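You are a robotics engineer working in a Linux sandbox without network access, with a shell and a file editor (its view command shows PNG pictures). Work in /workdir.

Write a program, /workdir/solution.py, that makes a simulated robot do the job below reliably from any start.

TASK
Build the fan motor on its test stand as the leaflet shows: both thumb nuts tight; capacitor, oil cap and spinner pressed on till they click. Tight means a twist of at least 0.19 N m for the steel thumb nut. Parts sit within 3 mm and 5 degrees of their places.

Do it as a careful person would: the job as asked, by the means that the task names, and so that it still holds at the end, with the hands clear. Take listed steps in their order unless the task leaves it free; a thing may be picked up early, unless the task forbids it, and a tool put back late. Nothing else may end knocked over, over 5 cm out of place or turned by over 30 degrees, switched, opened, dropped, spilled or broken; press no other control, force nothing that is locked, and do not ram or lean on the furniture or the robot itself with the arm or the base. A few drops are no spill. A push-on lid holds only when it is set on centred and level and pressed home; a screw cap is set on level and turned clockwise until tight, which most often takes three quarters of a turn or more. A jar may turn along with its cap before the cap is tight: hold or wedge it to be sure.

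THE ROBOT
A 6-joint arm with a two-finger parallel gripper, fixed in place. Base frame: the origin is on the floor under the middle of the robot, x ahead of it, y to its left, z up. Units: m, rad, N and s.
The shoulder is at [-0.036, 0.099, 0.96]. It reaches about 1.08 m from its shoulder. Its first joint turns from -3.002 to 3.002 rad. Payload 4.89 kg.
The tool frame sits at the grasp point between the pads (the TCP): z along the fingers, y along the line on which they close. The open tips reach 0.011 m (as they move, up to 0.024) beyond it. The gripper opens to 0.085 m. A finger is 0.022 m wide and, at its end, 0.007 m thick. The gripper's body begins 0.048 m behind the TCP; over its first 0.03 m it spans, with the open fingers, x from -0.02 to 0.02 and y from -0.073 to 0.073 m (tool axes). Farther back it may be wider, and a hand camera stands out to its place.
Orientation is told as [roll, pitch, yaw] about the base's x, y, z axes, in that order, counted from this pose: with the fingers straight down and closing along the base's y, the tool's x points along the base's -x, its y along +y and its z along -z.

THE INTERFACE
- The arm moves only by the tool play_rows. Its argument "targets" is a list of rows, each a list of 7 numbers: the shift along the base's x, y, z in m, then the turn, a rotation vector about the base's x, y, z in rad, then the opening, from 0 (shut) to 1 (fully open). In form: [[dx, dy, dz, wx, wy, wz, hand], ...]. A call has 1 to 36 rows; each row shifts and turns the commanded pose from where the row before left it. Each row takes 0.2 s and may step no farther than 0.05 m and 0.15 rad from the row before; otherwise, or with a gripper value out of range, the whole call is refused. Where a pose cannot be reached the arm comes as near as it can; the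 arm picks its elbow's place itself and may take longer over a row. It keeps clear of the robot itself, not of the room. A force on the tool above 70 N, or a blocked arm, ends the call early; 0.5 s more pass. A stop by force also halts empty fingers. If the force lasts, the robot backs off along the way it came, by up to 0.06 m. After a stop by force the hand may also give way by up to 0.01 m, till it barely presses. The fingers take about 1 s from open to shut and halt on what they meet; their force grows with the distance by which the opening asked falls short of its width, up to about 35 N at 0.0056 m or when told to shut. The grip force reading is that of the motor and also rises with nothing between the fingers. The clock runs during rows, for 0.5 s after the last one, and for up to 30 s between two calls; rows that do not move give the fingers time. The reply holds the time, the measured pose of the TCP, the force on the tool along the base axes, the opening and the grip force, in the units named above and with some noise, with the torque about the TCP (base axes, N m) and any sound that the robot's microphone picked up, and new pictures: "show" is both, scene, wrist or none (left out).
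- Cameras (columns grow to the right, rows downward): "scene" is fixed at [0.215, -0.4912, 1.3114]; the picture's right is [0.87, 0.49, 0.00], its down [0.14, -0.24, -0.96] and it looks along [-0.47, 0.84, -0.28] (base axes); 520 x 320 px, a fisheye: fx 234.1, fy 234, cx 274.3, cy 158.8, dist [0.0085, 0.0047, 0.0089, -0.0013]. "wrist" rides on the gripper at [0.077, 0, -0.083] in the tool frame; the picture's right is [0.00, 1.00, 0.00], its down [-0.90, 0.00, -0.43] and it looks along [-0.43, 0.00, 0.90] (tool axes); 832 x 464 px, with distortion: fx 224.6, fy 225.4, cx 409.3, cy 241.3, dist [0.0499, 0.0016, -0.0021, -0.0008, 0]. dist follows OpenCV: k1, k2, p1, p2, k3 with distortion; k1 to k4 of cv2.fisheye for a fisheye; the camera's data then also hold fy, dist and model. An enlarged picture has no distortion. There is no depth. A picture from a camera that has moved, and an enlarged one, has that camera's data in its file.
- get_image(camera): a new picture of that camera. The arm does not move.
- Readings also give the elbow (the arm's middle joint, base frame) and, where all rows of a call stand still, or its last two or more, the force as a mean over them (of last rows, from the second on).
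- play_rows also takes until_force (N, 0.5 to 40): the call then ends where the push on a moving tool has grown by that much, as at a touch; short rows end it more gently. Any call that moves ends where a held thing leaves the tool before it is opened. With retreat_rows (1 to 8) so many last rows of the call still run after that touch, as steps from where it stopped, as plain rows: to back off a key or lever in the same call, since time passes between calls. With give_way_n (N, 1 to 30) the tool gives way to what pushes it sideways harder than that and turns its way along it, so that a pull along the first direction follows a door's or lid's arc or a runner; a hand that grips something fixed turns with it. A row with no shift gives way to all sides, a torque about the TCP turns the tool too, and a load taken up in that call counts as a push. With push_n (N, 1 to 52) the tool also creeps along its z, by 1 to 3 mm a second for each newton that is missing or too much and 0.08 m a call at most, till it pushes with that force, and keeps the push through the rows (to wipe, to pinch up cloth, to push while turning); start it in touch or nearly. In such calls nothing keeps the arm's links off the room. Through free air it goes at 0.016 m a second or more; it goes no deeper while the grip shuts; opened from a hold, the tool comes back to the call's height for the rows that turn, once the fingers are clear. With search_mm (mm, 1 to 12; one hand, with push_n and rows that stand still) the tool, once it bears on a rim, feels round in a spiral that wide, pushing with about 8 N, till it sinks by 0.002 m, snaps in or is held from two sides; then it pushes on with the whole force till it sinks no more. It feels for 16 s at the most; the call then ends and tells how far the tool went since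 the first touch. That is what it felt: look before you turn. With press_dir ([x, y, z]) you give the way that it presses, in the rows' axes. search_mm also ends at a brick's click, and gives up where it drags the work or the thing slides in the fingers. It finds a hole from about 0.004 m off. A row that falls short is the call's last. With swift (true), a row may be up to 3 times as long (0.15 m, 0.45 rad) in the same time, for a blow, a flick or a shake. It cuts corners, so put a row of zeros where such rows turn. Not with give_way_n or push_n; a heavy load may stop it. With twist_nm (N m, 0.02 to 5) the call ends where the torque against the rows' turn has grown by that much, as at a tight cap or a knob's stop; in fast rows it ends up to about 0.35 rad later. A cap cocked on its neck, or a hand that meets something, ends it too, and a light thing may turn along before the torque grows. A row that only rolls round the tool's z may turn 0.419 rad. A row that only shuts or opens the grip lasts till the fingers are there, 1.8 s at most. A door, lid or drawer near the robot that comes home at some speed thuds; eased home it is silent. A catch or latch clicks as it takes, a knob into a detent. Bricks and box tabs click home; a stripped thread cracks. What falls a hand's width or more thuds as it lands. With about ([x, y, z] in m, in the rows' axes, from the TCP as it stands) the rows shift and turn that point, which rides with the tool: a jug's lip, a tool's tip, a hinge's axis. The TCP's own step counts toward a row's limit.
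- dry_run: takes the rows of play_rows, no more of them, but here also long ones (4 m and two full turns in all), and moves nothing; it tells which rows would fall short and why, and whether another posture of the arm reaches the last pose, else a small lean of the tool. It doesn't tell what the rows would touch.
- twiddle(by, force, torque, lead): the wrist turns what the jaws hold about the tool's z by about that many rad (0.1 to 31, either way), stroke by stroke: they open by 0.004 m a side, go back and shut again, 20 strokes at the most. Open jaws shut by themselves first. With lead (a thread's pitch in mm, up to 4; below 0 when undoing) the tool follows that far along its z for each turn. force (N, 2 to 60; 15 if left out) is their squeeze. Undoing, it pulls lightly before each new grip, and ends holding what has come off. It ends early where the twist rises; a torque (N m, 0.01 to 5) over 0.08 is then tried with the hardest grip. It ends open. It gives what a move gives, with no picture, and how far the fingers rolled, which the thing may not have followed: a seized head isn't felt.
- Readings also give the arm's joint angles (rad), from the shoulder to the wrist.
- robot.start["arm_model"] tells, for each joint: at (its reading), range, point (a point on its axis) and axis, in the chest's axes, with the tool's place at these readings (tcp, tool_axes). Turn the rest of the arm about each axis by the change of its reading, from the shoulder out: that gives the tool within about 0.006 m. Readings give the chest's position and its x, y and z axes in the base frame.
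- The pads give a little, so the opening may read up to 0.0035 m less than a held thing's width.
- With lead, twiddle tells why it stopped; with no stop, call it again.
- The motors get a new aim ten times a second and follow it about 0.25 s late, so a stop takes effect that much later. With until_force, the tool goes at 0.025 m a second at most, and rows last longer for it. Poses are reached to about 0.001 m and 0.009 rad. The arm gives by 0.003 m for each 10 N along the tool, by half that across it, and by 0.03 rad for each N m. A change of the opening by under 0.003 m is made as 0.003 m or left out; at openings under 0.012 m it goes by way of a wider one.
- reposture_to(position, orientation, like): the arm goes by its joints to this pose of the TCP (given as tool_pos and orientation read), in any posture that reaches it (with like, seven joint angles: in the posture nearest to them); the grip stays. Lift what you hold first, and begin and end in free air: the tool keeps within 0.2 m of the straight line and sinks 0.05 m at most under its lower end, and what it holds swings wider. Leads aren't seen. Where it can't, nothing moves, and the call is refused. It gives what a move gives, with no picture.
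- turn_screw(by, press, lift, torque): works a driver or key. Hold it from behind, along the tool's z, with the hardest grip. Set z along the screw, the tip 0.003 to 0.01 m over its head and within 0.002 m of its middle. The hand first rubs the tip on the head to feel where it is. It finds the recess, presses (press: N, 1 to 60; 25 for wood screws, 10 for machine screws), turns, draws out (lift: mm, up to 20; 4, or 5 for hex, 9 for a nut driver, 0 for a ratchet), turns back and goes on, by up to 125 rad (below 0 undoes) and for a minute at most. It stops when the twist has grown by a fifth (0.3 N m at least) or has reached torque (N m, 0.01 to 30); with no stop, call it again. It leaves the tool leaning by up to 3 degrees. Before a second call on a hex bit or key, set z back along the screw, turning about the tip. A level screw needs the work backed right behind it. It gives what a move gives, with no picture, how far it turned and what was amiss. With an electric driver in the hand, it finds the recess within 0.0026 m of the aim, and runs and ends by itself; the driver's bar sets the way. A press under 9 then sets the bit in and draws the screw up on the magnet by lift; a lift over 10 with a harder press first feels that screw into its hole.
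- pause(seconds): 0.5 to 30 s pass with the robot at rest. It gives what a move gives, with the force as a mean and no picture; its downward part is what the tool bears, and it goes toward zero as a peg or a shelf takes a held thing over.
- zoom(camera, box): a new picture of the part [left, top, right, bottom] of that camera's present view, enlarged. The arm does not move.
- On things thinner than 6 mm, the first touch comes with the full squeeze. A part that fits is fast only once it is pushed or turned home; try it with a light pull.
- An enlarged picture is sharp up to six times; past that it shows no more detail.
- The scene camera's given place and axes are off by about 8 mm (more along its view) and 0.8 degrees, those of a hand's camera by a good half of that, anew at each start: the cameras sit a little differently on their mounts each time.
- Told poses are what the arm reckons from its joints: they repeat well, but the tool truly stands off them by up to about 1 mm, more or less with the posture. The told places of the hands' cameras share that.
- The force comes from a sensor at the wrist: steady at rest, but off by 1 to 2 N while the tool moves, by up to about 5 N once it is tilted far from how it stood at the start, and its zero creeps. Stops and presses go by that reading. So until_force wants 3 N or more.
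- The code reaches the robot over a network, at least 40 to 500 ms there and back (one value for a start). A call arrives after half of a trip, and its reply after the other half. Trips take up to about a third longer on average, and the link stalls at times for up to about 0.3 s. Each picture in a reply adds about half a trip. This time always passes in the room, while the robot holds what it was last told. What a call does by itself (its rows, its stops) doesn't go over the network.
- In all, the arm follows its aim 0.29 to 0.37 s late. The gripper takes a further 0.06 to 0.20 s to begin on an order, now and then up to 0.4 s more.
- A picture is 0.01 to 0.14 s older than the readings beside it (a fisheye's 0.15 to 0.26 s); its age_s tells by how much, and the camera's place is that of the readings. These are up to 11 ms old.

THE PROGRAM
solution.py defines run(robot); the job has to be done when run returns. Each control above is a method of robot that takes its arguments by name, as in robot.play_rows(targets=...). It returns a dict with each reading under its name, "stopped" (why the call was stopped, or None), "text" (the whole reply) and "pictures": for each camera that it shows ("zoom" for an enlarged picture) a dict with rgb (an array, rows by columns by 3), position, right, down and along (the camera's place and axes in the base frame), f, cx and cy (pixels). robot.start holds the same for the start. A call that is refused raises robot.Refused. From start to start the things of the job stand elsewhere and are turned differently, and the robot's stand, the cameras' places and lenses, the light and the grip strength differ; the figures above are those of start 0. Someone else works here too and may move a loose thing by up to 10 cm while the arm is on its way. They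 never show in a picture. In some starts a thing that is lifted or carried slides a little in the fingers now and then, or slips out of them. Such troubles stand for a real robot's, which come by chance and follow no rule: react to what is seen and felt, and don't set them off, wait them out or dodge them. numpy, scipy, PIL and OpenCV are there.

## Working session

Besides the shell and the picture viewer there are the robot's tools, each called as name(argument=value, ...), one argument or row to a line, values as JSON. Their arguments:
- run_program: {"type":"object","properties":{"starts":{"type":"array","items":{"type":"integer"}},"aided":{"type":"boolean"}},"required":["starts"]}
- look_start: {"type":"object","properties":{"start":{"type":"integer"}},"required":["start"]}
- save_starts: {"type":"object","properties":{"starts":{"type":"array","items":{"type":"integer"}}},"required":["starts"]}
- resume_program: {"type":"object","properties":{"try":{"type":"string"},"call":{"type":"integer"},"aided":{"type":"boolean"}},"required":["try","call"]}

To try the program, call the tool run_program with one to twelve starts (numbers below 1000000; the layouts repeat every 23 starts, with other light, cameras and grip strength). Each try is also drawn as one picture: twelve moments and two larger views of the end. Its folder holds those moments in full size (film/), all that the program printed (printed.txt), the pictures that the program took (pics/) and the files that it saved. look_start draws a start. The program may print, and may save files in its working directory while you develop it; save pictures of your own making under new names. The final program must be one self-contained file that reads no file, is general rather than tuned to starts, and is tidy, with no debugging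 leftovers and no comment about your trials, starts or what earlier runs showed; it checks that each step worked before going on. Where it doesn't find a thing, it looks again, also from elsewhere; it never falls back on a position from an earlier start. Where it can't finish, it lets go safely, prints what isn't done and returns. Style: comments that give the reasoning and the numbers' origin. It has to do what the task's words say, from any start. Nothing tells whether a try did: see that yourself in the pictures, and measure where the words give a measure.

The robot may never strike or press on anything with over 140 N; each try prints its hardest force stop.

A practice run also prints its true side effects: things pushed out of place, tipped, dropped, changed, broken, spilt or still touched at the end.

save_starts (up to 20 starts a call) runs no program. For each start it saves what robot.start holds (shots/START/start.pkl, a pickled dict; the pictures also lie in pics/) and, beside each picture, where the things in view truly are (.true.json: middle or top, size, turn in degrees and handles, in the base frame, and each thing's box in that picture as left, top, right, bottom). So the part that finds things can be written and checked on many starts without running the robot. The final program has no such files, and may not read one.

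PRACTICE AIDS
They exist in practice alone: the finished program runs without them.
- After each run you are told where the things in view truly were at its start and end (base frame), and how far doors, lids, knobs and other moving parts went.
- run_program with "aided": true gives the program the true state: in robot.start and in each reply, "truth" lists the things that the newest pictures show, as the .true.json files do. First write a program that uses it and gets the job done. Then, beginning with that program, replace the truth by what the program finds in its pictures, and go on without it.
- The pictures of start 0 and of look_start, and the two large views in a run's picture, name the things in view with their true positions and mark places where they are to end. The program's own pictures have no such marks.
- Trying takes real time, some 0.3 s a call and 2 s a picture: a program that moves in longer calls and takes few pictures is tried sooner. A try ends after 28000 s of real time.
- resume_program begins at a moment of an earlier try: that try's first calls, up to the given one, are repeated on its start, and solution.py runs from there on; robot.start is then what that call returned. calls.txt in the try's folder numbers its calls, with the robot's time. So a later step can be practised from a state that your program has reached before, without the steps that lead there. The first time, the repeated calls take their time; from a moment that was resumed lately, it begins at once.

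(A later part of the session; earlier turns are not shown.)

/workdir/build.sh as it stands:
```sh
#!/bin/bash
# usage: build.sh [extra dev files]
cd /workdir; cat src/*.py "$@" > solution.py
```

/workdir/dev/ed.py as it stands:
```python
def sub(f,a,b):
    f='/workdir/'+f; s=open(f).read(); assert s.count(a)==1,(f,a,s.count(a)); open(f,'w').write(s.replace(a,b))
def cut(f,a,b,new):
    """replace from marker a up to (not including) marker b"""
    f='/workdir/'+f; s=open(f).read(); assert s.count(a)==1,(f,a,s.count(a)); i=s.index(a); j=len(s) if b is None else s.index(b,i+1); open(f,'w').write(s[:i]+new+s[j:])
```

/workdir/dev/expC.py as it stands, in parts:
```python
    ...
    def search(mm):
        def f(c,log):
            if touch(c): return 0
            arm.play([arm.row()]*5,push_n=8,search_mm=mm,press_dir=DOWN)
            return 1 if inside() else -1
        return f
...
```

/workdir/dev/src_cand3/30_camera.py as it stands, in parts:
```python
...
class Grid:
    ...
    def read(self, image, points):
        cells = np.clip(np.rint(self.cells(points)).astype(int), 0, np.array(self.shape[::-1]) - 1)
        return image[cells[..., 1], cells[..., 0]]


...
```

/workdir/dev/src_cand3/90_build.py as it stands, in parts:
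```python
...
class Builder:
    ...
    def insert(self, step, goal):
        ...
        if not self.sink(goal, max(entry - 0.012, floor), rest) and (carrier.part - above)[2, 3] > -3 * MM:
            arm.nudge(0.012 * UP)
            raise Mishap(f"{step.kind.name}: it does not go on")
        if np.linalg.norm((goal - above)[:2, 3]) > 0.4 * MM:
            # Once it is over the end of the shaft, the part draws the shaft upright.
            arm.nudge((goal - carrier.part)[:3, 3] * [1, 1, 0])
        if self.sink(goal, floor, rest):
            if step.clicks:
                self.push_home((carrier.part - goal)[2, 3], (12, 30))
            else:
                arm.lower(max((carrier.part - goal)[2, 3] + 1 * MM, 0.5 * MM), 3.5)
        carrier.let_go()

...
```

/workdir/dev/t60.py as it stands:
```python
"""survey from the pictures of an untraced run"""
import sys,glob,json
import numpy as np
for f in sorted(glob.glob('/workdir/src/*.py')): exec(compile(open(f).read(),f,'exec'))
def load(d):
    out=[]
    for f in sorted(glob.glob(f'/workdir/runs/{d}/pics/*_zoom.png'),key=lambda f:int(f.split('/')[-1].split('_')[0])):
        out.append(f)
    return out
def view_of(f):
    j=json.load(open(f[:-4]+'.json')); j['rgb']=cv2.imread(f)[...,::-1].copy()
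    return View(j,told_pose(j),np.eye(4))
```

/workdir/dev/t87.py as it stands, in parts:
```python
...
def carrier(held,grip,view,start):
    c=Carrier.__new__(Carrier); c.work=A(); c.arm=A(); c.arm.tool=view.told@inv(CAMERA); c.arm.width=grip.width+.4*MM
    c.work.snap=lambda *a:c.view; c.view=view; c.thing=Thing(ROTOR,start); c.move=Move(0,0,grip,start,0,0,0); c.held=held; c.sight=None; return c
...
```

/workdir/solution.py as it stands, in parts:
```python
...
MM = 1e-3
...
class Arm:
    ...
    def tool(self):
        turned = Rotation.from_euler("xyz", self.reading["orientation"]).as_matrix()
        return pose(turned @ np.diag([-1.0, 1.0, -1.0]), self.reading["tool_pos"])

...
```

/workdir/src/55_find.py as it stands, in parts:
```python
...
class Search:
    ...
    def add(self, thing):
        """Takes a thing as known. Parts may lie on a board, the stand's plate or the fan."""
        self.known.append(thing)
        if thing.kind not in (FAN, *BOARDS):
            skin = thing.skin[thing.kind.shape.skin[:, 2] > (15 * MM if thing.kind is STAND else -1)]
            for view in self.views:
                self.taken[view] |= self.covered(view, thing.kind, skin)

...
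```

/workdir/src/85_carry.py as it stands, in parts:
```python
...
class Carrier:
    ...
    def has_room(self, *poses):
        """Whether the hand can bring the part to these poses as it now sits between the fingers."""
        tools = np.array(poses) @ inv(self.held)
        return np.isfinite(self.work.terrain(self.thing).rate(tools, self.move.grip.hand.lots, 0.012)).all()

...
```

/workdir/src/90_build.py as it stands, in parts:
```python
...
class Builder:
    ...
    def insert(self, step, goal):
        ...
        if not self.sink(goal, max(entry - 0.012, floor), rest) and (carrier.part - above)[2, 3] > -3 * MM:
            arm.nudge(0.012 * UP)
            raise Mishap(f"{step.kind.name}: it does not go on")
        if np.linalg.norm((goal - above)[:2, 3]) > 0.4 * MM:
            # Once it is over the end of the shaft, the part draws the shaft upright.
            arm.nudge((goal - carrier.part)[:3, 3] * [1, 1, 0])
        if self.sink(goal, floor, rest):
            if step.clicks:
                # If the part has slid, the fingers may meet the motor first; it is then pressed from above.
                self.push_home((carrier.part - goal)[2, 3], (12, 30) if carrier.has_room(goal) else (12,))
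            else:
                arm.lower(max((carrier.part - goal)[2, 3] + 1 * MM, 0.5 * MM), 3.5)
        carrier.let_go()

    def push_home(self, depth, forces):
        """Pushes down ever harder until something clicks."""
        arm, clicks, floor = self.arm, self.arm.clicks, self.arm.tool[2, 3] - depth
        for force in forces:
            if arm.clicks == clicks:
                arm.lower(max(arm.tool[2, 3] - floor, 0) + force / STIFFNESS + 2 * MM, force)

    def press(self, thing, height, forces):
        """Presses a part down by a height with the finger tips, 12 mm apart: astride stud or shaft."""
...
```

```bash
cd /workdir && grep -n "#90[5-9]\|#91[0-2]" runs/046_start2111/trace.txt | cut -c1-420; ls runs/046_start2111; cat dev/t89.py; cat src/60_room.py | sed -n 1,400p
```

```text
290:    #905 t1931 push_=4.9 [ 0.42  0.59 98.82] F [-0.9 -1.2  4.6] Tz0.01 w33.1 
291:    #906 t1933 push_=4.9 [ 1.67 -0.35 98.63] F [-1.4 -0.2  5. ] Tz0.01 w33.1 
292:    #907 t1935 push_=4.9 [ 0.51  0.9  96.22] F [-0.9  0.   0.9] Tz0.00 w33.1 
293:    #908 t1937 until=3.5 [ 0.78  1.14 92.02] F [-0.8  0.   0.2] Tz0.01 w33.1 
294:    #909 t1940 until=12 [ 0.61  0.15 88.92] F [-1.8 -4.7  9.9] Tz0.01 w33.1 
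295:    #910 t1942 until=30 [-1.66  0.09 88.91] F [-1.4 -1.9  0.5] Tz0.01 w33.1 stopped in row 8: the force on the tool passed its limit at 70 N (the 
296:  #912 insert  cpu1
calls.txt
film
film.png
ground.pkl
holds.pkl
log.pkl
pics
printed.txt
solution.py
state0.pkl
state1.pkl
state10.pkl
state11.pkl
state12.pkl
state13.pkl
state14.pkl
state15.pkl
state16.pkl
state2.pkl
state3.pkl
state4.pkl
state5.pkl
state6.pkl
state7.pkl
state8.pkl
state9.pkl
trace.txt
"""has_room at the goal for click parts in traced runs"""
exec(open('/workdir/dev/t60.py').read())
import pickle,os
K={k.name:k for k in (STAND,*BOARDS,*(k for k,_ in KIT))}
for d in sys.argv[1:]:
    H=pickle.load(open(f'{d}/holds.pkl','rb')); s,log=pickle.load(open(f'{d}/log.pkl','rb')); kin=Kinematics(s); out=[]
    g=Ground.__new__(Ground); g.grid=Grid.__new__(Grid); g.level,g.grid.__dict__,g.bare,g.top=pickle.load(open(f'{d}/ground.pkl','rb'))
    for k in (0,14,16):
        st=pickle.load(open(f'{d}/state{k}.pkl','rb')); step=STEPS[k]
        things=[Thing(K[n],T) for n,T,_,_ in st['things'] if K[n] is not step.kind]; ter=Terrain(kin,g,things)
        h=[h for h in H if GRIPS[h['grip']].kind is step.kind][-1]; r=[e[2] for e in log[h['call']:] if e[1].get('until_force')==12][0]
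        a=Arm.__new__(Arm); a.reading=r; part=a.tool@h['post']; home=things[0].pose@step.place
        goal=min(home@spin(np.arange(24)*15*DEG),key=lambda T:angle(T[:3,0],part[:3,0]))
        out.append('%s %.1f'%(step.kind.name,ter.rate((goal@inv(h['post']))[None],GRIPS[h['grip']].hand.lots,.012)[0]))
    print(d,out)
# --------------------------------------------------------- room for the hand

class Hand:
    """The hand in the tool frame, with its fingers anywhere between two openings (mm).

    Sizes of fingers and palm are those of the robot's description; links, camera and the
    housings behind them were measured in pictures of the hand.
    """

    def __init__(self, narrow, wide):
        def pair(depth, inner, outer, low, high):
            outline = octagon(depth, outer - inner)
            return [(outline + (0, side * (inner + outer) / 2), low, high) for side in (-1, 1)]

        front, back = tip_reach(np.array([narrow, wide]) * MM) / MM
        inner, outer = narrow / 2, wide / 2
        self.fingers = Shape(blocks=pair(22, inner, outer + 7.5, back - 9, front)
                             + pair(22, inner, outer + 14, back - 38, back - 9))
        self.body = Shape([(0, 0, 38, -200, -92)], pair(40, inner + 2, outer + 33, -48, back - 38) + [
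            (octagon(40, 132 + wide / 4), -92, -48), (octagon(25, 28) + (-42.5, 0), -119, -83),
            (octagon(64, 28) + (68, 0), -115, -83)])
        corners = [[*corner, front * MM] for block in self.fingers.blocks[:2] for corner in block[0]]
        # Lots of points, each with the step in Terrain.MARGINS that it starts at. The few
        # corners of the tips come first, since they rule out most poses.
        self.lots = [(np.array(corners), 0), (self.fingers.cover(4 * MM), 0), (self.body.cover(10 * MM), 2)]


hand_of = lru_cache(maxsize=None)(Hand)
ANY_HAND = Hand(0, FULL_OPENING / MM)


class Ground:
    """The bench without the kit: its height with what stands on it, and where it is bare."""

    def __init__(self, kin, search, middle):
        self.level, views = search.bench, search.views
        self.grid = grid = Grid(middle - 0.62, middle + 0.62, 1.5 * MM)

        def agreed(mask_of, least_width):
            masks = [np.uint8(mask_of(view, search.paint[view])) for view in views]
            cells = np.uint8(search.share(masks, self.level, grid) > 0.5)
            cells = cv2.morphologyEx(cells, cv2.MORPH_CLOSE, disc(4))
            return cv2.morphologyEx(cells, cv2.MORPH_OPEN, disc(least_width / 2 / grid.cell))

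        # The leaflet and the old fan's housing are brighter in all colours than wood is in red.
        # So is glare on the boards and the fan, but their heights are known.
        gains = np.exp([0, search.cast[0], search.cast.sum()], dtype=np.float32)    # undo the cast
        bright = np.median([np.median(view.rgb[..., 0]) for view in views]) / gains
        known = np.vstack([thing.skin for thing in search.known if thing.kind in (STAND, FAN, *BOARDS)])
        tall = agreed(lambda v, paint: search.backdrop[v] & (v.rgb > bright).all(2)
                      & ~(paint["teal"] | silhouette(v, known, 1 * MM)), 0.012)
        boxes = agreed(lambda v, paint: search.backdrop[v] & paint["red"], 0.03)
        self.bare = agreed(lambda v, paint: paint["wood"], 0.02)
        # Seen from the robot, tall things hide all behind their foot. Behind it they are taken
        # to rise like the leaflet, which leans back by 20 degrees and is 0.26 m high.
        polar = dict(center=tuple(grid.cells(kin.base)), maxRadius=1000)
        tall, bare = (cv2.warpPolar(mask, (1000, 3600), flags=cv2.WARP_FILL_OUTLIERS, **polar)
                      for mask in (tall, self.bare))
        behind = np.maximum.accumulate(tall & (np.cumsum(bare, 1, np.int16) > 60), 1)
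        # The leaflet's dark drawings leave gaps of up to 6 degrees.
        behind = np.cumsum(cv2.morphologyEx(behind, cv2.MORPH_CLOSE, np.ones((61, 1))), 1, np.int16)
        behind = cv2.warpPolar(behind, grid.shape[::-1], flags=cv2.WARP_INVERSE_MAP | cv2.WARP_FILL_OUTLIERS, **polar)
        rise = np.minimum(behind * grid.cell / np.tan(20 * DEG), 0.28)
        self.top = np.float32(self.level + np.maximum(rise, 0.06 * boxes))


class Terrain:
    """The height of everything on the bench, cell by cell. All counts as solid down to the
    bench, so from a pose that has room the way straight up is free as well."""

    MARGINS = np.array([1.5, 3, 4.5, 7.5, 10.5, 15]) * MM    # sideways
    HEADROOM = np.array([0.4, 1.5, 2, 2.5, 4, 6]) * MM       # and upward, with each of them
    JOINT = 0.058                                            # radius of the wrist's housings

    def __init__(self, kin, ground, things):
        self.kin, self.ground, self.grid, self.top = kin, ground, ground.grid, ground.top.copy()
        for thing in things:
            skin = thing.skin
            np.maximum.at(self.top.ravel(), self.index(skin), skin[:, 2])
        self.top = cv2.morphologyEx(self.top, cv2.MORPH_CLOSE, np.ones((3, 3)))
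        self.limits = [(cv2.dilate(self.top, disc(round(margin / self.grid.cell))) + headroom).ravel()
                       for margin, headroom in zip(self.MARGINS, np.float32(self.HEADROOM))]
        span = 2 * int(self.JOINT / self.grid.cell) + 1
        self.joint_limit = cv2.dilate(self.top, np.ones((span, span))).ravel() + self.JOINT

    def index(self, points):
        rows, columns = self.grid.shape
        u, v = (np.clip((points[..., k] - self.grid.origin[k]) / self.grid.cell + 0.5, 0, size - 1)
                .astype(int) for k, size in enumerate((columns, rows)))
        return v * columns + u

    def room(self, poses, lots):
        """For each tool pose, how many of four growing margins hand and arm keep."""
        centre, wrist, beside, elbow = self.kin.solve(poses)[2]
        joints = np.stack([centre, wrist, (wrist + beside) / 2]
                          + [beside + k * (elbow - beside) for k in (0, 0.2, 0.4)], 1)
        room = 4 * (joints[..., 2] > self.joint_limit[self.index(joints)]).all(1)
        # This is the planner's inner loop: single precision, and straight into cell numbers.
        rows, columns = self.grid.shape
        to_cells = np.diag([1 / self.grid.cell] * 2 + [1, 1]) @ shift(*(self.grid.cell / 2 - self.grid.origin))
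        placing = np.float32(np.swapaxes(to_cells @ poses, 0, 1)[:3])
        for points, first in lots:
            alive, points = np.flatnonzero(room), np.float32(np.c_[points, np.ones(len(points))].T)
            for chunk in np.array_split(alive, len(alive) * points.shape[1] // 50000 + 1):
                u, v, z = placing[:, chunk] @ points
                cells = np.int32(v.clip(0, rows - 1)) * columns + np.int32(u.clip(0, columns - 1))
                for level in (3, 2, 1, 0):
                    hit = (z <= self.limits[first + level].take(cells)).any(1)
                    chunk, z, cells = chunk[hit], z[hit], cells[hit]
                    room[chunk] = np.minimum(room[chunk], level)
        return room

    def rate(self, poses, lots, rise, budget=np.inf):
        """The cost of tool poses: infinite where they collide, where the arm cannot also reach so
        far above them, or beyond a budget. One unit is a slight drawback, five a grave one."""
        flat = poses.reshape(-1, 4, 4)
        budget = np.broadcast_to(budget, poses.shape[:-2]).ravel()
        lean = angle(flat[:, :3, 2], -UP)
        cost = np.where(lean < 72 * DEG, 1.5 * (lean / (45 * DEG)) ** 3, np.inf)
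        fit = np.flatnonzero(cost < budget)
        raised = shift(z=rise) @ flat[fit]
        joints, left, _ = self.kin.solve(raised)
        cost[fit] += np.where(self.kin.reaches(flat[fit]) & self.kin.reaches(raised),
                              0.2 * abs(joints[:, 5]) + 2 * np.maximum(1 - left / 0.025, 0), np.inf)
        fit = cost < budget
        cost[fit] += np.array([np.inf, 4, 1.5, 0.5, 0])[self.room(flat[fit], lots)]
        return np.where(fit, cost, np.inf).reshape(poses.shape[:-2])

    def free_spots(self, radius, count=4):
        """Bare places in easy reach where a part may be put down, with their costs."""
        flat = self.ground.bare & (self.top < self.ground.level + 3 * MM)
        free = cv2.distanceTransform(flat, cv2.DIST_L2, 5)[::6, ::6].ravel() * self.grid.cell
        spots = self.grid.points(np.argwhere(np.ones_like(flat[::6, ::6]))[:, ::-1] * 6, self.ground.level)
        reach = np.linalg.norm((spots - self.kin.base)[:, :2], axis=1)
        cost = np.where(free > radius + 0.02, 25 * np.maximum(0.11 - free, 0) + 8 * abs(reach - 0.72), np.inf)
        chosen = []
        while len(chosen) < count and cost.min() < 4:
            chosen.append((spots[cost.argmin()], cost.min()))
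            cost[np.linalg.norm(spots - chosen[-1][0], axis=1) < 0.08] = np.inf
        return chosen


# -------------------------------------------------------------------- grasps

GAP = 3.5    # mm between an open pad and the part


class Grip:
    """A way to pinch a part, in mm: across its y between two heights, where it is so wide and
    flat for such a length; or, endwise, across its z on faces of that width.

    x: how far off the part's axis that is. give: how far a soft part is squashed.
    cost: as in Terrain.rate.
    """

    def __init__(self, kind, width, low, high, length=0, x=0, give=0, endwise=False, cost=0):
        self.kind, self.length, self.endwise, self.cost = kind, length, endwise, cost
        self.face = 0.7 * np.array([width, width]) if endwise else np.array([length, high - low])
        self.frame = pose(turn([np.pi / 2 * endwise, 0, 0]), np.array([x, 0, (low + high) / 2]) * MM)
        width = high - low if endwise else width
        self.span = (width - give, width + 2 * GAP)
        self.width, self.opening = width * MM, (width + 2 * GAP) * MM
        # Only when told to shut do the fingers press with their whole force.
        self.shut = (width - give) * MM if give else 0.0

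    @property
    def hand(self):
        return hand_of(*self.span)

    def squash(self, opening):
        """How the part is deformed between the pads, which sink into a soft one by 0.5 mm."""
        narrowed = min((opening + 0.5 * MM) / self.width, 1) if self.shut else 1
        return self.frame @ np.diag([1, narrowed, 1, 1]) @ inv(self.frame)

    @cached_property
    def grasps(self):
        """Tool poses in the part's frame and their costs, best first."""
        pitches = np.array([0, 6, 12, 18, 25, 32, 40, 48, 55, 62, 68, 75, 90, 105, 120, 135, 150, 165])
        pitches = np.r_[pitches, -pitches[1:], 180] if self.kind.folds or not self.endwise else [0, 180]
        pitch, aside, depth = (v.ravel() for v in np.meshgrid(
            np.multiply(pitches, DEG), np.arange(-12, 13, 3.0), np.arange(-15, 22, 1.0)))
        axes = turn(np.outer(np.pi - pitch, [0, 1, 0]))
        tips = aside[:, None] * axes[..., 0] + depth[:, None] * axes[..., 2]
        # Where the face meets the pad, which is 22 wide and 37 long.
        across, up = (9j, 13j) if self.face[0] else (1j, 41j)
        face = np.mgrid[-0.5:0.5:across, 0:1, -0.5:0.5:up].reshape(3, -1).T * np.insert(self.face, 1, 0)
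        x, z = (axes[..., k] @ face.T - reach[:, None] for k, reach in ((0, aside), (2, depth)))
        met = (abs(x) < 11) & (z < 0) & (z > -37)
        overlap = np.where(met, face[:, 2], -99).max(1) - np.where(met, face[:, 2], 99).min(1)
        off = abs(np.sum(x * met, 1)) / np.maximum(met.sum(1), 1)
        cost = (self.cost + 0.4 * (min(self.face[1], 13) - np.minimum(overlap, 13))
                + np.interp(off, [0, 7.5, 10], [0, 0.9, 4]) + 0.8 * abs(pitch) * (not self.endwise)
                + 0.03 * (abs(aside) + abs(depth - self.face[1] / 2)))
        if self.shut:
            # Pads that barely overlap a soft part may ride up over its edge.
            cost += 7 * np.maximum(5.2 - overlap, 0)
        good = (overlap >= 3.2) & (off < 10) & (z.max(1) > -self.face[1] - 6) & (z.min(1) < -3)
        grasps, turns = pose(axes[good], tips[good] * MM) @ shift(z=-tip_reach(self.width)), np.eye(4)[None]
        if self.endwise:
            # The hand may come round the other way,
            turns = pose(turn([[0, 0, 0], [np.pi, 0, 0]]))
        elif self.kind.folds and not self.length:
            # and from any side to a round hub, but to a post only from its free sides.
            turns = spin(np.array([90, 270] if self.frame[0, 3] else range(0, 360 // self.kind.folds, 45)) * DEG)
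        grasps = (self.frame @ turns[:, None] @ grasps).reshape(-1, 4, 4)
        # What hangs behind the fingers cannot be seen by the hand camera.
        hidden = np.maximum(-at(inv(grasps), self.kind.shape.middle)[:, 0] - 8 * MM, 0)
        cost = np.tile(cost[good], len(turns)) + 80 * hidden
        order = np.argsort(cost)
        return grasps[order], cost[order]

    def fits(self, grasp):
        """Whether the hand meets the part with the pads' faces only."""
        hand, skin = hand_of(self.width / MM + 1, self.span[1]), apply(inv(grasp), self.kind.shape.sparse)
        return not (hand.fingers.contains(skin, 0.3 * MM).any() or hand.body.contains(skin, 2 * MM).any())


NUT_GRIP = Grip(NUT, 25, 8, 19)
GRIPS = (
    Grip(CAPACITOR, 26, 1, 39), Grip(CAPACITOR, 26, 0, 40, endwise=True),
    Grip(MOUNT, 18, 0, 14, give=4.5), Grip(MOUNT, 18, 0, 14, give=4, endwise=True),
    Grip(REAR, 36, 0, 6, length=88), Grip(REAR, 24, 6, 12, cost=2), Grip(REAR, 24, 0, 12, endwise=True, cost=3),
    Grip(REAR, 14, 6, 24, x=STUDS[1], cost=5),
    Grip(BEARING, 15.6, 0, 14), Grip(BEARING, 15.6, 0, 14, endwise=True),
    Grip(FELT, 28, 0, 7, give=4),
    Grip(STATOR, 58, 7, 25, length=56), Grip(STATOR, 55, 0.5, 31.5, endwise=True, cost=3),
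    Grip(ROTOR, 5.4, 81, 120), Grip(ROTOR, 7.6, 43, 81), Grip(ROTOR, 37.2, 19, 43),
    Grip(SPACER, 14.2, 0, 11), Grip(SPACER, 14.2, 0, 11, endwise=True),
    Grip(FRONT, 36, 15, 21, length=88), Grip(FRONT, 24, 21, 27, cost=2),
    Grip(FRONT, 24, 15, 27, endwise=True, cost=3), Grip(FRONT, 14, 0, 15, x=STUDS[1], cost=5),
    NUT_GRIP, Grip(NUT, 14, 0, 19, endwise=True),
    Grip(CAP, 34.3, 0, 17), Grip(FAN, 30, 0, 28), Grip(SPINNER, 22, 0, 11.5))

Move = namedtuple("Move", "cost price grip start pick goal place")


def likenesses(kind, flips=False):
    """The moves that leave a part looking the same."""
    turns = spin(np.linspace(0, 2 * np.pi, kind.folds or 24, endpoint=False))
    if flips and kind.reversible:
        return np.vstack([turns, turns @ pose(turn([np.pi, 0, 0]), kind.shape.height * UP)])
    return turns


def way_out(tool):
    """The steepest way up that runs along the pads, so that open fingers leave a part untouched."""
    closing = tool[..., :3, 1]
    return unit(UP - closing * closing[..., 2:])


def best_move(terrain, thing, goals, rise, shunned=()):
    """The best way to take a thing to one of some (poses, cost) goals in one grasp, or None.

    The arm must reach so far above the goal, too. Picks like the shunned ones are avoided.
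    """
    def rate(poses, grip, rise, budget):
        slant = abs(poses[..., 2, 1])
        cost = terrain.rate(poses, grip.hand.lots, rise, budget - 6 * slant) + 6 * slant
        askew = np.isfinite(cost) & (slant > 0.1)
        backed = pose(p=0.02 * way_out(poses[askew])) @ poses[askew]
        cost[askew] += np.where(terrain.room(backed, grip.hand.lots) > 0, 0, np.inf)
        return cost

    starts = thing.pose @ likenesses(thing.kind, flips=True)
    ends = np.vstack([poses for poses, _ in goals])
    prices = np.concatenate([[price] * len(poses) for poses, price in goals])[:, None]
    best = None
    for grip in (grip for grip in GRIPS if grip.kind is thing.kind):
        # One of the first grasps mostly does, so they are tried in growing lots.
        for grasps, cost in zip(*(np.split(v, 4 * np.arange(3, int(len(v) ** 0.5 / 2)) ** 2) for v in grip.grasps)):
            # Gains of less than a fifth of a unit are not worth the search.
            budget = (best.cost - 0.2 if best else np.inf) - cost
            if budget[0] < prices.min():
                break
            picks = starts[:, None] @ grasps
            taking = rate(picks, grip, 0.035, budget - prices.min())
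            for tried in shunned:
                taking += 3 * (np.linalg.norm(picks[..., :3, :3] - tried[:3, :3], axis=(2, 3)) < 0.6)
            usable = np.flatnonzero(np.isfinite(taking).any(0))
            usable = usable[[grip.fits(grasp) for grasp in grasps[usable]]]
            giving = prices + rate(ends[:, None] @ grasps[usable], grip, rise,
                                   budget[usable] - taking[:, usable].min(0) - prices)
            total = cost[usable] + taking[:, usable].min(0) + giving.min(0)
            if total.min(initial=np.inf) < (best.cost if best else np.inf):
                n = total.argmin()
                i, j, k = taking[:, usable[n]].argmin(), giving[:, n].argmin(), usable[n]
                best = Move(total[n], prices[j, 0], grip, starts[i], picks[i, k], ends[j], ends[j] @ grasps[k])
    return best


def stopovers(terrain, thing):
    """Poses in which a part may be put down to be taken anew, with their costs."""
    kind, goals = thing.kind, []
    yaws = spin(np.arange(0, 360, 15) * DEG)
    tilts = [] if kind is ROTOR else [(0, 0, 0)]
    if kind.folds:
        # A plate that has tumbled is let go with an edge on the bench, and tips onto its foot.
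        # From upside down it may have to rest on its side first, or the red one on edge and posts.
        tilts += [(roll, pitch, price) for roll, pitch, price in (
            (18, 0, 1.5), (45, 0, 3), (0, 25, 3), (0, 50, 5), (95, 0, 9), *[(145, 0, 10)] * (kind is REAR))
            if (roll + pitch + 30) * DEG < thing.tilt]
    elif kind.shape.height < 21 * MM:
        # A squat part topples beyond some 45 degrees, so from 25 it settles on its foot.
        tilts.append((0, 25, 1.5))
    for spot, cost in terrain.free_spots(kind.shape.radius):
        attitudes = [(yaws @ pose(turn(np.array([roll, pitch, 0]) * side * DEG)), price)
                     for roll, pitch, price in tilts for side in (1, -1)[:1 + (price > 0)]]
        for aside in () if thing.relaid or kind.folds and thing.tilt > 160 * DEG else (-45, 0, 45):
            # Failing that it may lie with its top toward the robot, where a leaning hand comes from.
            facing = terrain.kin.azimuth(spot) + np.pi + aside * DEG
            lying = (spin(facing - np.arctan2(*thing.pose[1::-1, 2])) @ thing.pose if kind.folds
                     else pose(frame(heading(facing), UP)))
            attitudes.append((lying @ likenesses(kind), (16 if kind.folds else 6) + abs(aside) / 45))
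        if np.linalg.norm((thing.centre - spot)[:2]) > 0.1:
            # As a last resort it is only brought out into the open, as it lies.
            attitudes.append((yaws @ thing.pose, 30))
        for poses, price in attitudes:
            foot = at(poses, kind.shape.middle)
            foot[:, 2] = apply(poses[0], kind.shape.sparse)[:, 2].min()
            goals.append((pose(p=spot - foot) @ poses, cost + price))
    return goals


def plan(terrain, thing, goals, rise, shunned=()):
    """The next move toward some goals, and whether it gets there; else it is a stopover."""
    direct = best_move(terrain, thing, goals, rise, shunned)
    # A part whose tilt cannot be seen well is first stood on the bench, which sets it upright.
    sure = thing.kind.vague < 5 * DEG or angle(thing.pose[:3, 2], UP) < 1 * DEG
    if direct and direct.cost < 9 and sure:
        return direct, True
    stop = best_move(terrain, thing, stopovers(terrain, thing), 0.03, shunned)
    if stop and direct and sure:
        onward = best_move(terrain, Thing(thing.kind, stop.goal), goals, rise)
        if not onward or stop.cost - stop.price + onward.cost > direct.cost:
            stop = None
    return (stop, False) if stop else (direct, True)
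```

```bash
cd /workdir && python3 - <<'E'
import glob,re
home={0:13.5,14:90.3,16:141}
res={0:[],14:[],16:[]}
for f in sorted(glob.glob('runs/0[2-4]*/trace.txt')):
    step=-1; L=open(f).read().split('\n'); seen=set()
    for i,l in enumerate(L):
        if l.startswith('STEP'): step=int(l.split()[1])
        if step in home and 'until=12' in l and step not in seen:
            m=re.search(r'\[(.*?)\] F \[(.*?)\].* w([\d.]+)',l)
            if not m: continue
            z=float(m.group(1).split()[2]); F=[float(v) for v in m.group(2).split()]; w=float(m.group(3))
            if w<14: continue
            seen.add(step)
            nxt=L[i+1]
            m2=re.search(r'\[(.*?)\] F \[(.*?)\]',nxt) if 'until=30' in nxt else None
            res[step].append('%s z%+.1f side%.1f Fz%.0f %s %s'%(f[5:-10],z-home[step],(F[0]**2+F[1]**2)**.5,F[2],'SNAP' if 'heard' in l else '', ('-> z%+.1f %s%s'%(float(m2.group(1).split()[2])-home[step],'SNAP' if 'heard' in nxt else '','LIMIT' if 'limit' in nxt else '')) if m2 else ''))
for k in res:
    print('step',k); print('\n'.join(r for r in res[k] if 'SNAP ' not in r or '->' in r))
E
```

```text
step 0
023_start1 z+2.4 side5.2 Fz-1  -> z+1.0 SNAP
023_start15 z+1.3 side0.7 Fz12  -> z+0.1 SNAP
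023_start4 z-0.7 side4.1 Fz11  -> z-1.8 SNAP
024_start1 z+1.5 side6.0 Fz-1  -> z+0.3 SNAP
024_start19 z+1.8 side4.8 Fz3  -> z+0.7 SNAP
024_start3 z+1.9 side0.8 Fz1  -> z+0.3 SNAP
024_start5 z+1.6 side2.6 Fz1  -> z-1.5 SNAP
025_start19 z+1.4 side2.0 Fz11  -> z-0.1 SNAP
025_start2 z+2.4 side0.6 Fz3  -> z+1.1 SNAP
025_start6 z+2.0 side0.6 Fz0  -> z+0.8 SNAP
025_start7 z+2.4 side1.8 Fz2  -> z+1.0 SNAP
025_start8 z+1.8 side0.8 Fz1  -> z+0.6 SNAP
026_start32 z+1.5 side3.5 Fz1  -> z-0.4 SNAP
026_start33 z+2.1 side2.3 Fz-2  -> z+1.0 SNAP
026_start34 z+1.6 side1.0 Fz2  -> z+0.6 SNAP
026_start35 z+1.5 side1.9 Fz-0  -> z+0.3 SNAP
026_start36 z+2.3 side1.9 Fz3  -> z+1.2 SNAP
028_start37 z+2.2 side0.4 Fz1  -> z+1.0 SNAP
028_start39 z+1.8 side1.1 Fz2  -> z+0.5 SNAP
028_start40 z+0.9 side1.0 Fz1  -> z-0.5 SNAP
028_start41 z+2.0 side4.7 Fz3  -> z+0.3 SNAP
028_start43 z+2.6 side0.5 Fz2  -> z+1.3 SNAP
029_start29 z+2.5 side0.9 Fz-1  -> z-0.7 SNAP
029_start44 z+1.8 side1.1 Fz2  -> z+0.2 SNAP
029_start56 z+2.5 side0.8 Fz4  -> z+1.3 SNAP
029_start63 z+0.8 side0.3 Fz1  -> z-0.5 SNAP
029_start64 z+1.8 side0.9 Fz4  -> z+0.4 SNAP
029_start66 z+2.2 side0.9 Fz2  -> z+1.0 SNAP
031_start1000 z+1.4 side4.1 Fz0  -> z+0.1 SNAP
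031_start1001 z+0.3 side3.9 Fz2  -> z-0.1 
031_start1002 z+2.6 side2.5 Fz4  -> z+1.4 SNAP
031_start1005 z+2.8 side4.2 Fz5  -> z+1.5 SNAP
031_start1006 z+1.8 side1.7 Fz-1  -> z+0.2 SNAP
031_start1007 z+2.3 side0.4 Fz0  -> z+1.2 SNAP
031_start1008 z+2.5 side0.6 Fz2  -> z-0.1 SNAP
031_start1009 z+1.8 side2.3 Fz-0  -> z+0.8 SNAP
031_start1010 z+1.8 side2.5 Fz4  -> z+0.5 SNAP
031_start1011 z+1.2 side0.1 Fz13  -> z-2.0 SNAP
040_start1012 z+0.3 side2.7 Fz12  -> z-0.6 SNAP
040_start1017 z+2.4 side1.2 Fz3  -> z+1.0 SNAP
040_start1020 z+1.8 side2.1 Fz12  -> z+0.7 SNAP
040_start1023 z+1.8 side1.3 Fz1  -> z+0.6 SNAP
040_start2008 z+2.4 side3.5 Fz1  -> z+1.2 SNAP
040_start2028 z+1.3 side2.3 Fz3  -> z-0.1 SNAP
040_start2063 z+0.6 side2.4 Fz5  -> z+0.3 
040_start2075 z+2.0 side0.4 Fz2  -> z+0.3 SNAP
040_start2090 z+1.9 side2.2 Fz16  -> z-3.6 SNAP
040_start2106 z+2.4 side2.0 Fz1  -> z+1.1 SNAP
040_start2129 z+2.8 side0.8 Fz2  -> z+0.4 SNAP
046_start1046 z+2.1 side1.3 Fz4  -> z+0.7 SNAP
046_start2017 z+1.1 side1.4 Fz11  -> z-0.1 SNAP
046_start2035 z+2.5 side1.6 Fz2  -> z+0.8 SNAP
046_start2104 z+2.1 side1.1 Fz4  -> z+1.0 SNAP
046_start2111 z+2.1 side0.6 Fz3  -> z+0.8 SNAP
046_start2114 z+1.7 side1.3 Fz2  -> z+0.4 SNAP
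step 14
025_start19 z+1.1 side1.3 Fz12  -> z-4.5 SNAP
025_start2 z+0.9 side1.1 Fz9  -> z+0.5 SNAP
025_start8 z+1.2 side1.5 Fz10  -> z-2.2 SNAP
028_start37 z+0.8 side2.8 Fz10  -> z-0.5 SNAP
028_start39 z+1.0 side1.3 Fz10  -> z-2.7 SNAP
029_start63 z+1.0 side1.9 Fz9  -> z-2.6 SNAP
029_start66 z+0.7 side1.6 Fz10  -> z-3.4 SNAP
040_start1020 z+1.2 side3.3 Fz9  -> z-3.2 SNAP
040_start1023 z+1.1 side0.7 Fz10  -> z-0.4 SNAP
040_start2063 z+1.1 side3.5 Fz10  -> z-3.5 SNAP
046_start1046 z+1.1 side1.6 Fz10  -> z-2.7 SNAP
046_start2017 z+0.7 side1.8 Fz11  -> z-3.9 SNAP
046_start2104 z+1.2 side1.1 Fz10  -> z-2.9 SNAP
046_start2111 z-1.4 side5.0 Fz10  -> z-1.4 LIMIT
step 16
023_start0 z+1.1 side0.2 Fz12  -> z-2.8 SNAP
023_start15 z+0.6 side1.1 Fz9  -> z-3.7 SNAP
023_start4 z+0.1 side0.5 Fz14  -> z-2.5 SNAP
024_start1 z+0.4 side0.1 Fz13  -> z-3.3 SNAP
024_start3 z+0.6 side2.4 Fz11  -> z-3.5 SNAP
024_start5 z+1.1 side1.5 Fz2  -> z-2.4 SNAP
025_start19 z-0.0 side1.1 Fz10  -> z-4.9 SNAP
025_start2 z+0.5 side1.3 Fz11  -> z-1.1 SNAP
025_start6 z+0.6 side0.4 Fz10  -> z-0.4 SNAP
025_start7 z+0.2 side0.4 Fz10  -> z-4.5 SNAP
025_start8 z+0.5 side0.7 Fz12  -> z-4.4 SNAP
026_start32 z+0.4 side0.0 Fz10  -> z-5.2 SNAP
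026_start34 z+0.5 side0.9 Fz9  -> z-3.8 SNAP
026_start35 z+0.9 side0.2 Fz1  -> z-0.3 SNAP
026_start36 z+0.5 side0.9 Fz9  -> z-0.8 SNAP
028_start37 z+0.3 side0.5 Fz9  -> z-2.4 SNAP
028_start39 z+0.5 side0.5 Fz11  -> z-3.0 SNAP
029_start29 z+0.7 side1.8 Fz1  -> z-1.9 SNAP
029_start44 z+0.4 side1.5 Fz10  -> z-0.8 SNAP
029_start45 z+0.5 side0.7 Fz10  -> z-4.6 SNAP
029_start56 z+0.2 side0.5 Fz12  -> z-2.3 SNAP
029_start63 z+0.7 side0.3 Fz11  -> z-3.3 SNAP
029_start64 z+0.2 side1.3 Fz12  -> z-4.7 SNAP
029_start66 z-0.1 side1.7 Fz9  -> z-2.0 SNAP
040_start1012 z+0.4 side0.4 Fz12  -> z-3.6 SNAP
040_start1020 z+0.8 side2.4 Fz10  -> z-0.3 SNAP
040_start1023 z+0.6 side0.7 Fz8  -> z-0.8 SNAP
040_start2008 z+0.5 side1.2 Fz9  -> z-1.1 SNAP
040_start2063 z+0.3 side1.0 Fz11  -> z-2.1 SNAP
040_start2075 z+1.0 side1.7 Fz2  -> z-0.4 SNAP
040_start2090 z+0.8 side1.4 Fz3  -> z-0.6 SNAP
040_start2129 z+0.4 side1.7 Fz10  -> z-1.7 SNAP
046_start1046 z+0.4 side1.3 Fz9  -> z-3.7 SNAP
046_start2017 z+0.5 side0.4 Fz10  -> z-4.5 SNAP
046_start2035 z+0.3 side0.7 Fz10  -> z-4.4 SNAP
046_start2104 z+0.5 side0.4 Fz10  -> z-5.6 SNAP
046_start2111 z+0.5 side0.3 Fz12  -> z-0.9 SNAP
046_start2114 z+0.6 side0.7 Fz9  -> z-0.6 SNAP
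```

```bash
cd /workdir && for f in runs/0[2-4]*/trace.txt; do grep -B6 -E "#[0-9]+ press" $f | grep -E "seat|until|press" | cut -c1-150 | sed "s|^|${f:5:14} |"; done | head -80
```

```text
028_start43/tr     #255 t513 until=3.5 [35.2  -0.11 79.77] F [ 0.   0.3 -0.1] Tz0.00 w12.8 stopped in row 13: the held thing left the tool; the commanded pose is
028_start43/tr   #264 seat rubber mount 5.4 s0.72 [36.2  -0.17 18.89] tilt2.9 yaw179.9 | true d[-0.6  0.4  0.3] tilt 4 (est 3) cpu0
028_start43/tr     #268 t538 until=3.5 [28.63 -6.54 37.88] F [0.7 0.5 0.2] Tz0.04 w12.4 stopped in row 15: the force on the tool changed by as much as was ask
028_start43/tr     #269 t540 until=6 [28.6  -6.57 37.71] F [0.6 0.7 0.8] Tz0.03 w12.4 stopped in row 7: the force on the tool changed by as much as was aske
028_start43/tr   #270 press  cpu0
028_start43/tr     #305 t621 until=3.5 [35.99 -0.42 27.79] F [ 0.2 -0.2  1. ] Tz0.07 w18.0 
028_start43/tr   #314 seat rubber mount 5.9 s0.77 [36.04 -0.19 19.45] tilt2.2 yaw149.9 | true d[0.2 0.5 0.8] tilt 3 (est 2) cpu0
028_start43/tr     #318 t646 until=3.5 [25.33  0.01 37.66] F [ 0.2 -0.7  3.1] Tz0.07 w12.0 
028_start43/tr     #319 t648 until=6 [25.26  0.12 37.56] F [ 1.2 -0.1  1.6] Tz0.09 w12.0 stopped in row 7: the force on the tool changed by as much as was aske
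028_start43/tr   #320 press  cpu0
028_start43/tr     #377 t772 until=3.5 [36.29 -0.09 28.39] F [ 0.2 -0.2  1. ] Tz0.00 w18.0 
028_start43/tr   #386 seat rubber mount 5.4 s0.77 [36.    0.28 18.9 ] tilt2.6 yaw180.0 | true d[0.2 0.6 0.3] tilt 4 (est 3) cpu0
028_start43/tr     #390 t797 until=3.5 [26.13 -2.01 37.39] F [ 0.4 -0.5  2.6] Tz0.06 w11.6 
028_start43/tr     #391 t799 until=6 [26.2  -2.05 36.99] F [0.8 0.4 2.2] Tz0.04 w11.6 stopped in row 7: the force on the tool changed by as much as was aske
028_start43/tr   #392 press  cpu0
040_start2063/   #128 seat capacitor 2.1 s0.79 [ 63.96 -39.84  15.62] tilt0.2 yaw-105.1  cpu0
040_start2063/     #132 t287 until=3.5 [ 71.27 -46.54  58.7 ] F [ 0.9 -0.8  1.9] Tz0.05 w12.4 
040_start2063/     #133 t290 until=12 [ 71.93 -47.2   58.35] F [ 0.  -2.8 12.6] Tz0.08 w12.4 
040_start2063/     #134 t294 until=30 [ 71.51 -46.93  57.2 ] F [-2.5 -5.7 29.5] Tz0.07 w12.8 heard: snap 
040_start2063/   #135 press  cpu0
046_start2111/   #919 seat oil cap 1.5 s0.80 [-0.6   0.08 91.84] tilt0.3 yaw165.0 | true d[-0.4  0.6 -0.4] tilt 0 (est 0) cpu1
046_start2111/     #923 t1967 until=3.5 [ -0.75   0.25 108.39] F [-0.2  0.3  3.7] Tz0.00 w11.5 
046_start2111/     #924 t1970 until=12 [ -0.83   0.07 107.29] F [-1.6 -1.4 12.9] Tz-0.01 w11.5 heard: snap 
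046_start2111/   #925 press  cpu0
```

```bash
cd /workdir && export OMP_NUM_THREADS=1 OPENBLAS_NUM_THREADS=1 && python3 - <<'E'
exec(open('dev/ed.py').read())
f='src/90_build.py'
s=open(f).read()
a='''                # If the part has slid, the fingers may meet the motor first; it is then pressed from above.
                self.push_home((carrier.part - goal)[2, 3], (12, 30) if carrier.has_room(goal) else (12,))
'''
b='''                self.push_home((carrier.part - goal)[2, 3], (12, 30))
'''
assert a in s; s=s.replace(a,b)
a='''        for force in forces:
            if arm.clicks == clicks:
'''
b='''        for force in forces:
            # Heights are known to 1 mm. A hand that is farther past home has slid along the part,
            # and a harder push would bear on the motor.
            if arm.clicks == clicks and arm.tool[2, 3] > floor - 1 * MM:
'''
assert a in s; s=s.replace(a,b)
open(f,'w').write(s)
E
./build.sh && awk 'length>120' solution.py; python3 -c "
import ast;ast.parse(open('solution.py').read());print('ok')"; python3 -m pyflakes solution.py 2>&1 | head; grep -n "holding\|has_room" solution.py; wc solution.py; cp solution.py dev/final_candidate_4.py; df -h /workdir | tail -1; free -m
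```

```text
ok
python3.13: No module named pyflakes
1918:        if not self.holding or arm.width > grip.width + 2.5 * MM:
1930:    def holding(self):
1935:    def has_room(self, *poses):
1953:        if not self.holding:
2095:            if not carrier.has_room(above, goal):
  2357  15811 121832 solution.py
/dev/vda        252G   14G   68G  17% /
               total        used        free      shared  buff/cache   available
Mem:            3984         413        3206          13         632        3570
Swap:              0           0           0
```

```bash
cd /workdir && export OMP_NUM_THREADS=1 && python3 - <<'E'
# the new holding test against all recorded readings: held parts and empty hands
import pickle,glob,re,numpy as np
rows=[]
for f in sorted(glob.glob('runs/04[06]*/trace.txt')+glob.glob('runs/029*/trace.txt')):
    step=None
    for l in open(f):
        if l.startswith('STEP'): step=' '.join(l.split()[2:-3])
        m=re.search(r'take c[\d.]+ w([\d.]+)/([\d.]+) ff(\d+)',l)
        if m: rows.append((step,float(m.group(1)),float(m.group(2)),int(m.group(3))))
import collections
d=collections.defaultdict(list)
for s,a,b,c in rows: d[(s,a)].append((b,c))
for k,v in sorted(d.items(),key=str): v=np.array(v); print(k,len(v),'w',v[:,0].min(),v[:,0].max(),'ff',v[:,1].min(),v[:,1].max())
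E
```

```text
('bearing', 15.6) 51 w 15.1 15.7 ff 20.0 44.0
('capacitor', 26.0) 30 w 25.5 26.1 ff 21.0 44.0
('capacitor', 40.0) 12 w 40.0 40.6 ff 21.0 44.0
('fan blade', 30.0) 21 w 28.8 30.1 ff 21.0 44.0
('felt ring', 28.0) 48 w 25.2 26.5 ff 4.0 9.0
('oil cap', 34.3) 24 w 33.1 34.6 ff 21.0 44.0
('red bracket', 24.0) 14 w 23.3 24.2 ff 21.0 44.0
('red bracket', 36.0) 11 w 35.8 36.1 ff 26.0 44.0
('rotor', 37.2) 4 w 38.4 38.9 ff 21.0 44.0
('rotor', 5.4) 14 w 5.9 6.1 ff 23.0 38.0
('rotor', 7.6) 12 w 7.9 8.2 ff 21.0 44.0
('rubber mount', 18.0) 56 w 14.1 18.1 ff 0.0 21.0
('silver bracket', 14.0) 4 w 14.0 14.0 ff 33.0 34.0
('silver bracket', 24.0) 2 w 23.9 24.0 ff 30.0 32.0
('silver bracket', 36.0) 28 w 35.8 36.1 ff 20.0 44.0
('spacer', 11.0) 1 w 11.2 11.2 ff 22.0 22.0
('spacer', 14.2) 26 w 12.8 14.1 ff 21.0 44.0
('spinner', 22.0) 24 w 21.5 22.0 ff 21.0 44.0
('stator', 58.0) 26 w 57.9 58.1 ff 21.0 44.0
('thumb nut', 25.0) 46 w 24.0 25.0 ff 21.0 44.0
(None, 37.2) 5 w 38.8 38.9 ff 21.0 44.0
```

```bash
cd /workdir && grep -E "take c[0-9.]+ w18.0/[0-9.]+ ff[0-3] " runs/0[2-4]*/trace.txt | cut -c1-170; grep -E "take c[0-9.]+ w28.0/[0-9.]+ ff[0-3] " runs/0[2-4]*/trace.txt | cut -c1-170
```

```text
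runs/046_start2017/trace.txt:  #139 take c7.3 w18.0/14.1 ff0 phi53 pick25 place25 goal [-36.    0.   13.5] tilt0.0 yaw0.0 last look s0.90 cpu1
```

```bash
cd /workdir && grep -n -A16 "#139 take" runs/046_start2017/trace.txt | cut -c1-200; grep -n -B8 "#139 take" runs/046_start2017/trace.txt | cut -c1-200;  grep -hE "take c[0-9.]+ w(18|28).0/" runs/0[2-4]*/trace.txt | awk '{print $4,$5}' | sed 's|/[0-9.]*||' | sort | uniq -c
```

```text
47:  #139 take c7.3 w18.0/14.1 ff0 phi53 pick25 place25 goal [-36.    0.   13.5] tilt0.0 yaw0.0 last look s0.90 cpu1
48-  #143 see_hold True still0.01 s0.40/0.58 moved [2.37 0.1  0.15] [-0.65  9.57 -0.01] | true d[ -36.8  163.  -112.9] tilt 90 (est 10) cpu0
49-  #143 insert raised Mishap('rubber mount: it has swung too far in the fingers')
50-  #147 see_hold False still0.08 s0.24/0.31 moved [0. 0. 0.] [0. 0. 0.] | true d[-343.2  630.3  -16.9] tilt 90 (est 25) cpu0
51-    #149 t268 until=3.5 [-170.29 -541.17    2.44] F [ 1.1 -0.3  1.9] Tz0.04 w14.1 
52-  #151 set_down [808.8  234.21 762.4 ] tilt25.0 yaw15.3 cpu0
53-  #158 confirm rubber mount False s0.95 [808.8  234.21 762.4 ] tilt25.0 yaw15.3 | true d[-342.6  631.    -0.8] tilt 90 (est 25) cpu1
54-  #176 confirm rubber mount False s0.53 [839.94 471.78 801.93] tilt97.9 yaw74.0 | true d[-365.2  390.3  -32.9] tilt 90 (est 98) cpu1
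55-  #182 confirm rubber mount False s0.00 [700.8  114.64 764.92] tilt0.0 yaw0.0 | true d[-231.8  751.4   -3.9] tilt 90 (est 0) cpu1
56-  #188 confirm rubber mount False s0.00 [870.8  320.64 884.92] tilt0.0 yaw0.0 | true d[-401.8  545.4 -123.9] tilt 90 (est 0) cpu1
57-  #247 confirm rubber mount True s0.92 [213.36 812.26 768.75] tilt0.0 yaw-1.8 | true d[ 0.7 -0.3  0.3] tilt 0 (est 0) cpu1
58-  #247 seek rubber mount cpu11
59-  #254 see_hold True still- s0.70/0.70 moved [-0.17  0.06  0.04] [0.01 0.07 0.11] | true d[ 0.5 -0.2  0.2] tilt 0 (est 0) cpu0
60-  #255 take c7.7 w18.0/16.5 ff7 phi25 pick25 place25 goal [-36.    0.   13.5] tilt0.0 yaw60.0 last look s0.89 cpu0
61-  #258 see_hold True still0.98 s- moved [0. 0. 0.] [0. 0. 0.] | true d[ 0.4 -0.1 -0.2] tilt 0 (est 0) cpu0
62-  #259 fit_stand v1 s0.69 [-0.03  0.56 -0.  ] tilt0.0 yaw-0.1 cpu0
63-    #262 t430 until=3.5 [-35.85  -0.16  91.  ] F [ 1.7 -0.6  0.6] Tz0.09 w17.6 
39-    #116 t206 until=30 [ 64.17 -39.33  13.36] F [-6.  -3.9 28.2] Tz0.20 w25.5 heard: snap 
40-  #118 insert  cpu0
41-  #125 fit_stand v2 s0.63 [-0.01  0.09  0.  ] tilt0.0 yaw-0.0 cpu0
42-  #125 seat capacitor 0.8 s0.84 [ 63.69 -39.96  14.3 ] tilt0.2 yaw-104.9  cpu0
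43-  #125 fit DONE capacitor t222 mem268 cpu6
44-STEP 1 rubber mount at call 125
45-  #131 confirm rubber mount True s0.95 [236.96 793.68 768.62] tilt0.0 yaw4.1 | true d[ 0.1 -0.7  0.4] tilt 0 (est 0) cpu1
46-  #138 see_hold True still- s0.22/0.45 moved [4.82 0.33 2.26] [-1.27 28.49 -0.38] | true d[-21.7  21.3   4.5] tilt 0 (est 28) cpu0
47:  #139 take c7.3 w18.0/14.1 ff0 phi53 pick25 place25 goal [-36.    0.   13.5] tilt0.0 yaw0.0 last look s0.90 cpu1
      1 w18.0 ff0
     20 w18.0 ff10
     11 w18.0 ff11
     16 w18.0 ff12
      7 w18.0 ff13
      1 w18.0 ff14
      4 w18.0 ff15
      1 w18.0 ff16
      2 w18.0 ff17
      2 w18.0 ff21
      1 w18.0 ff4
      1 w18.0 ff5
     10 w18.0 ff6
     16 w18.0 ff7
     16 w18.0 ff8
     16 w18.0 ff9
      7 w28.0 ff4
     11 w28.0 ff5
     45 w28.0 ff6
     12 w28.0 ff7
     13 w28.0 ff8
      2 w28.0 ff9
```

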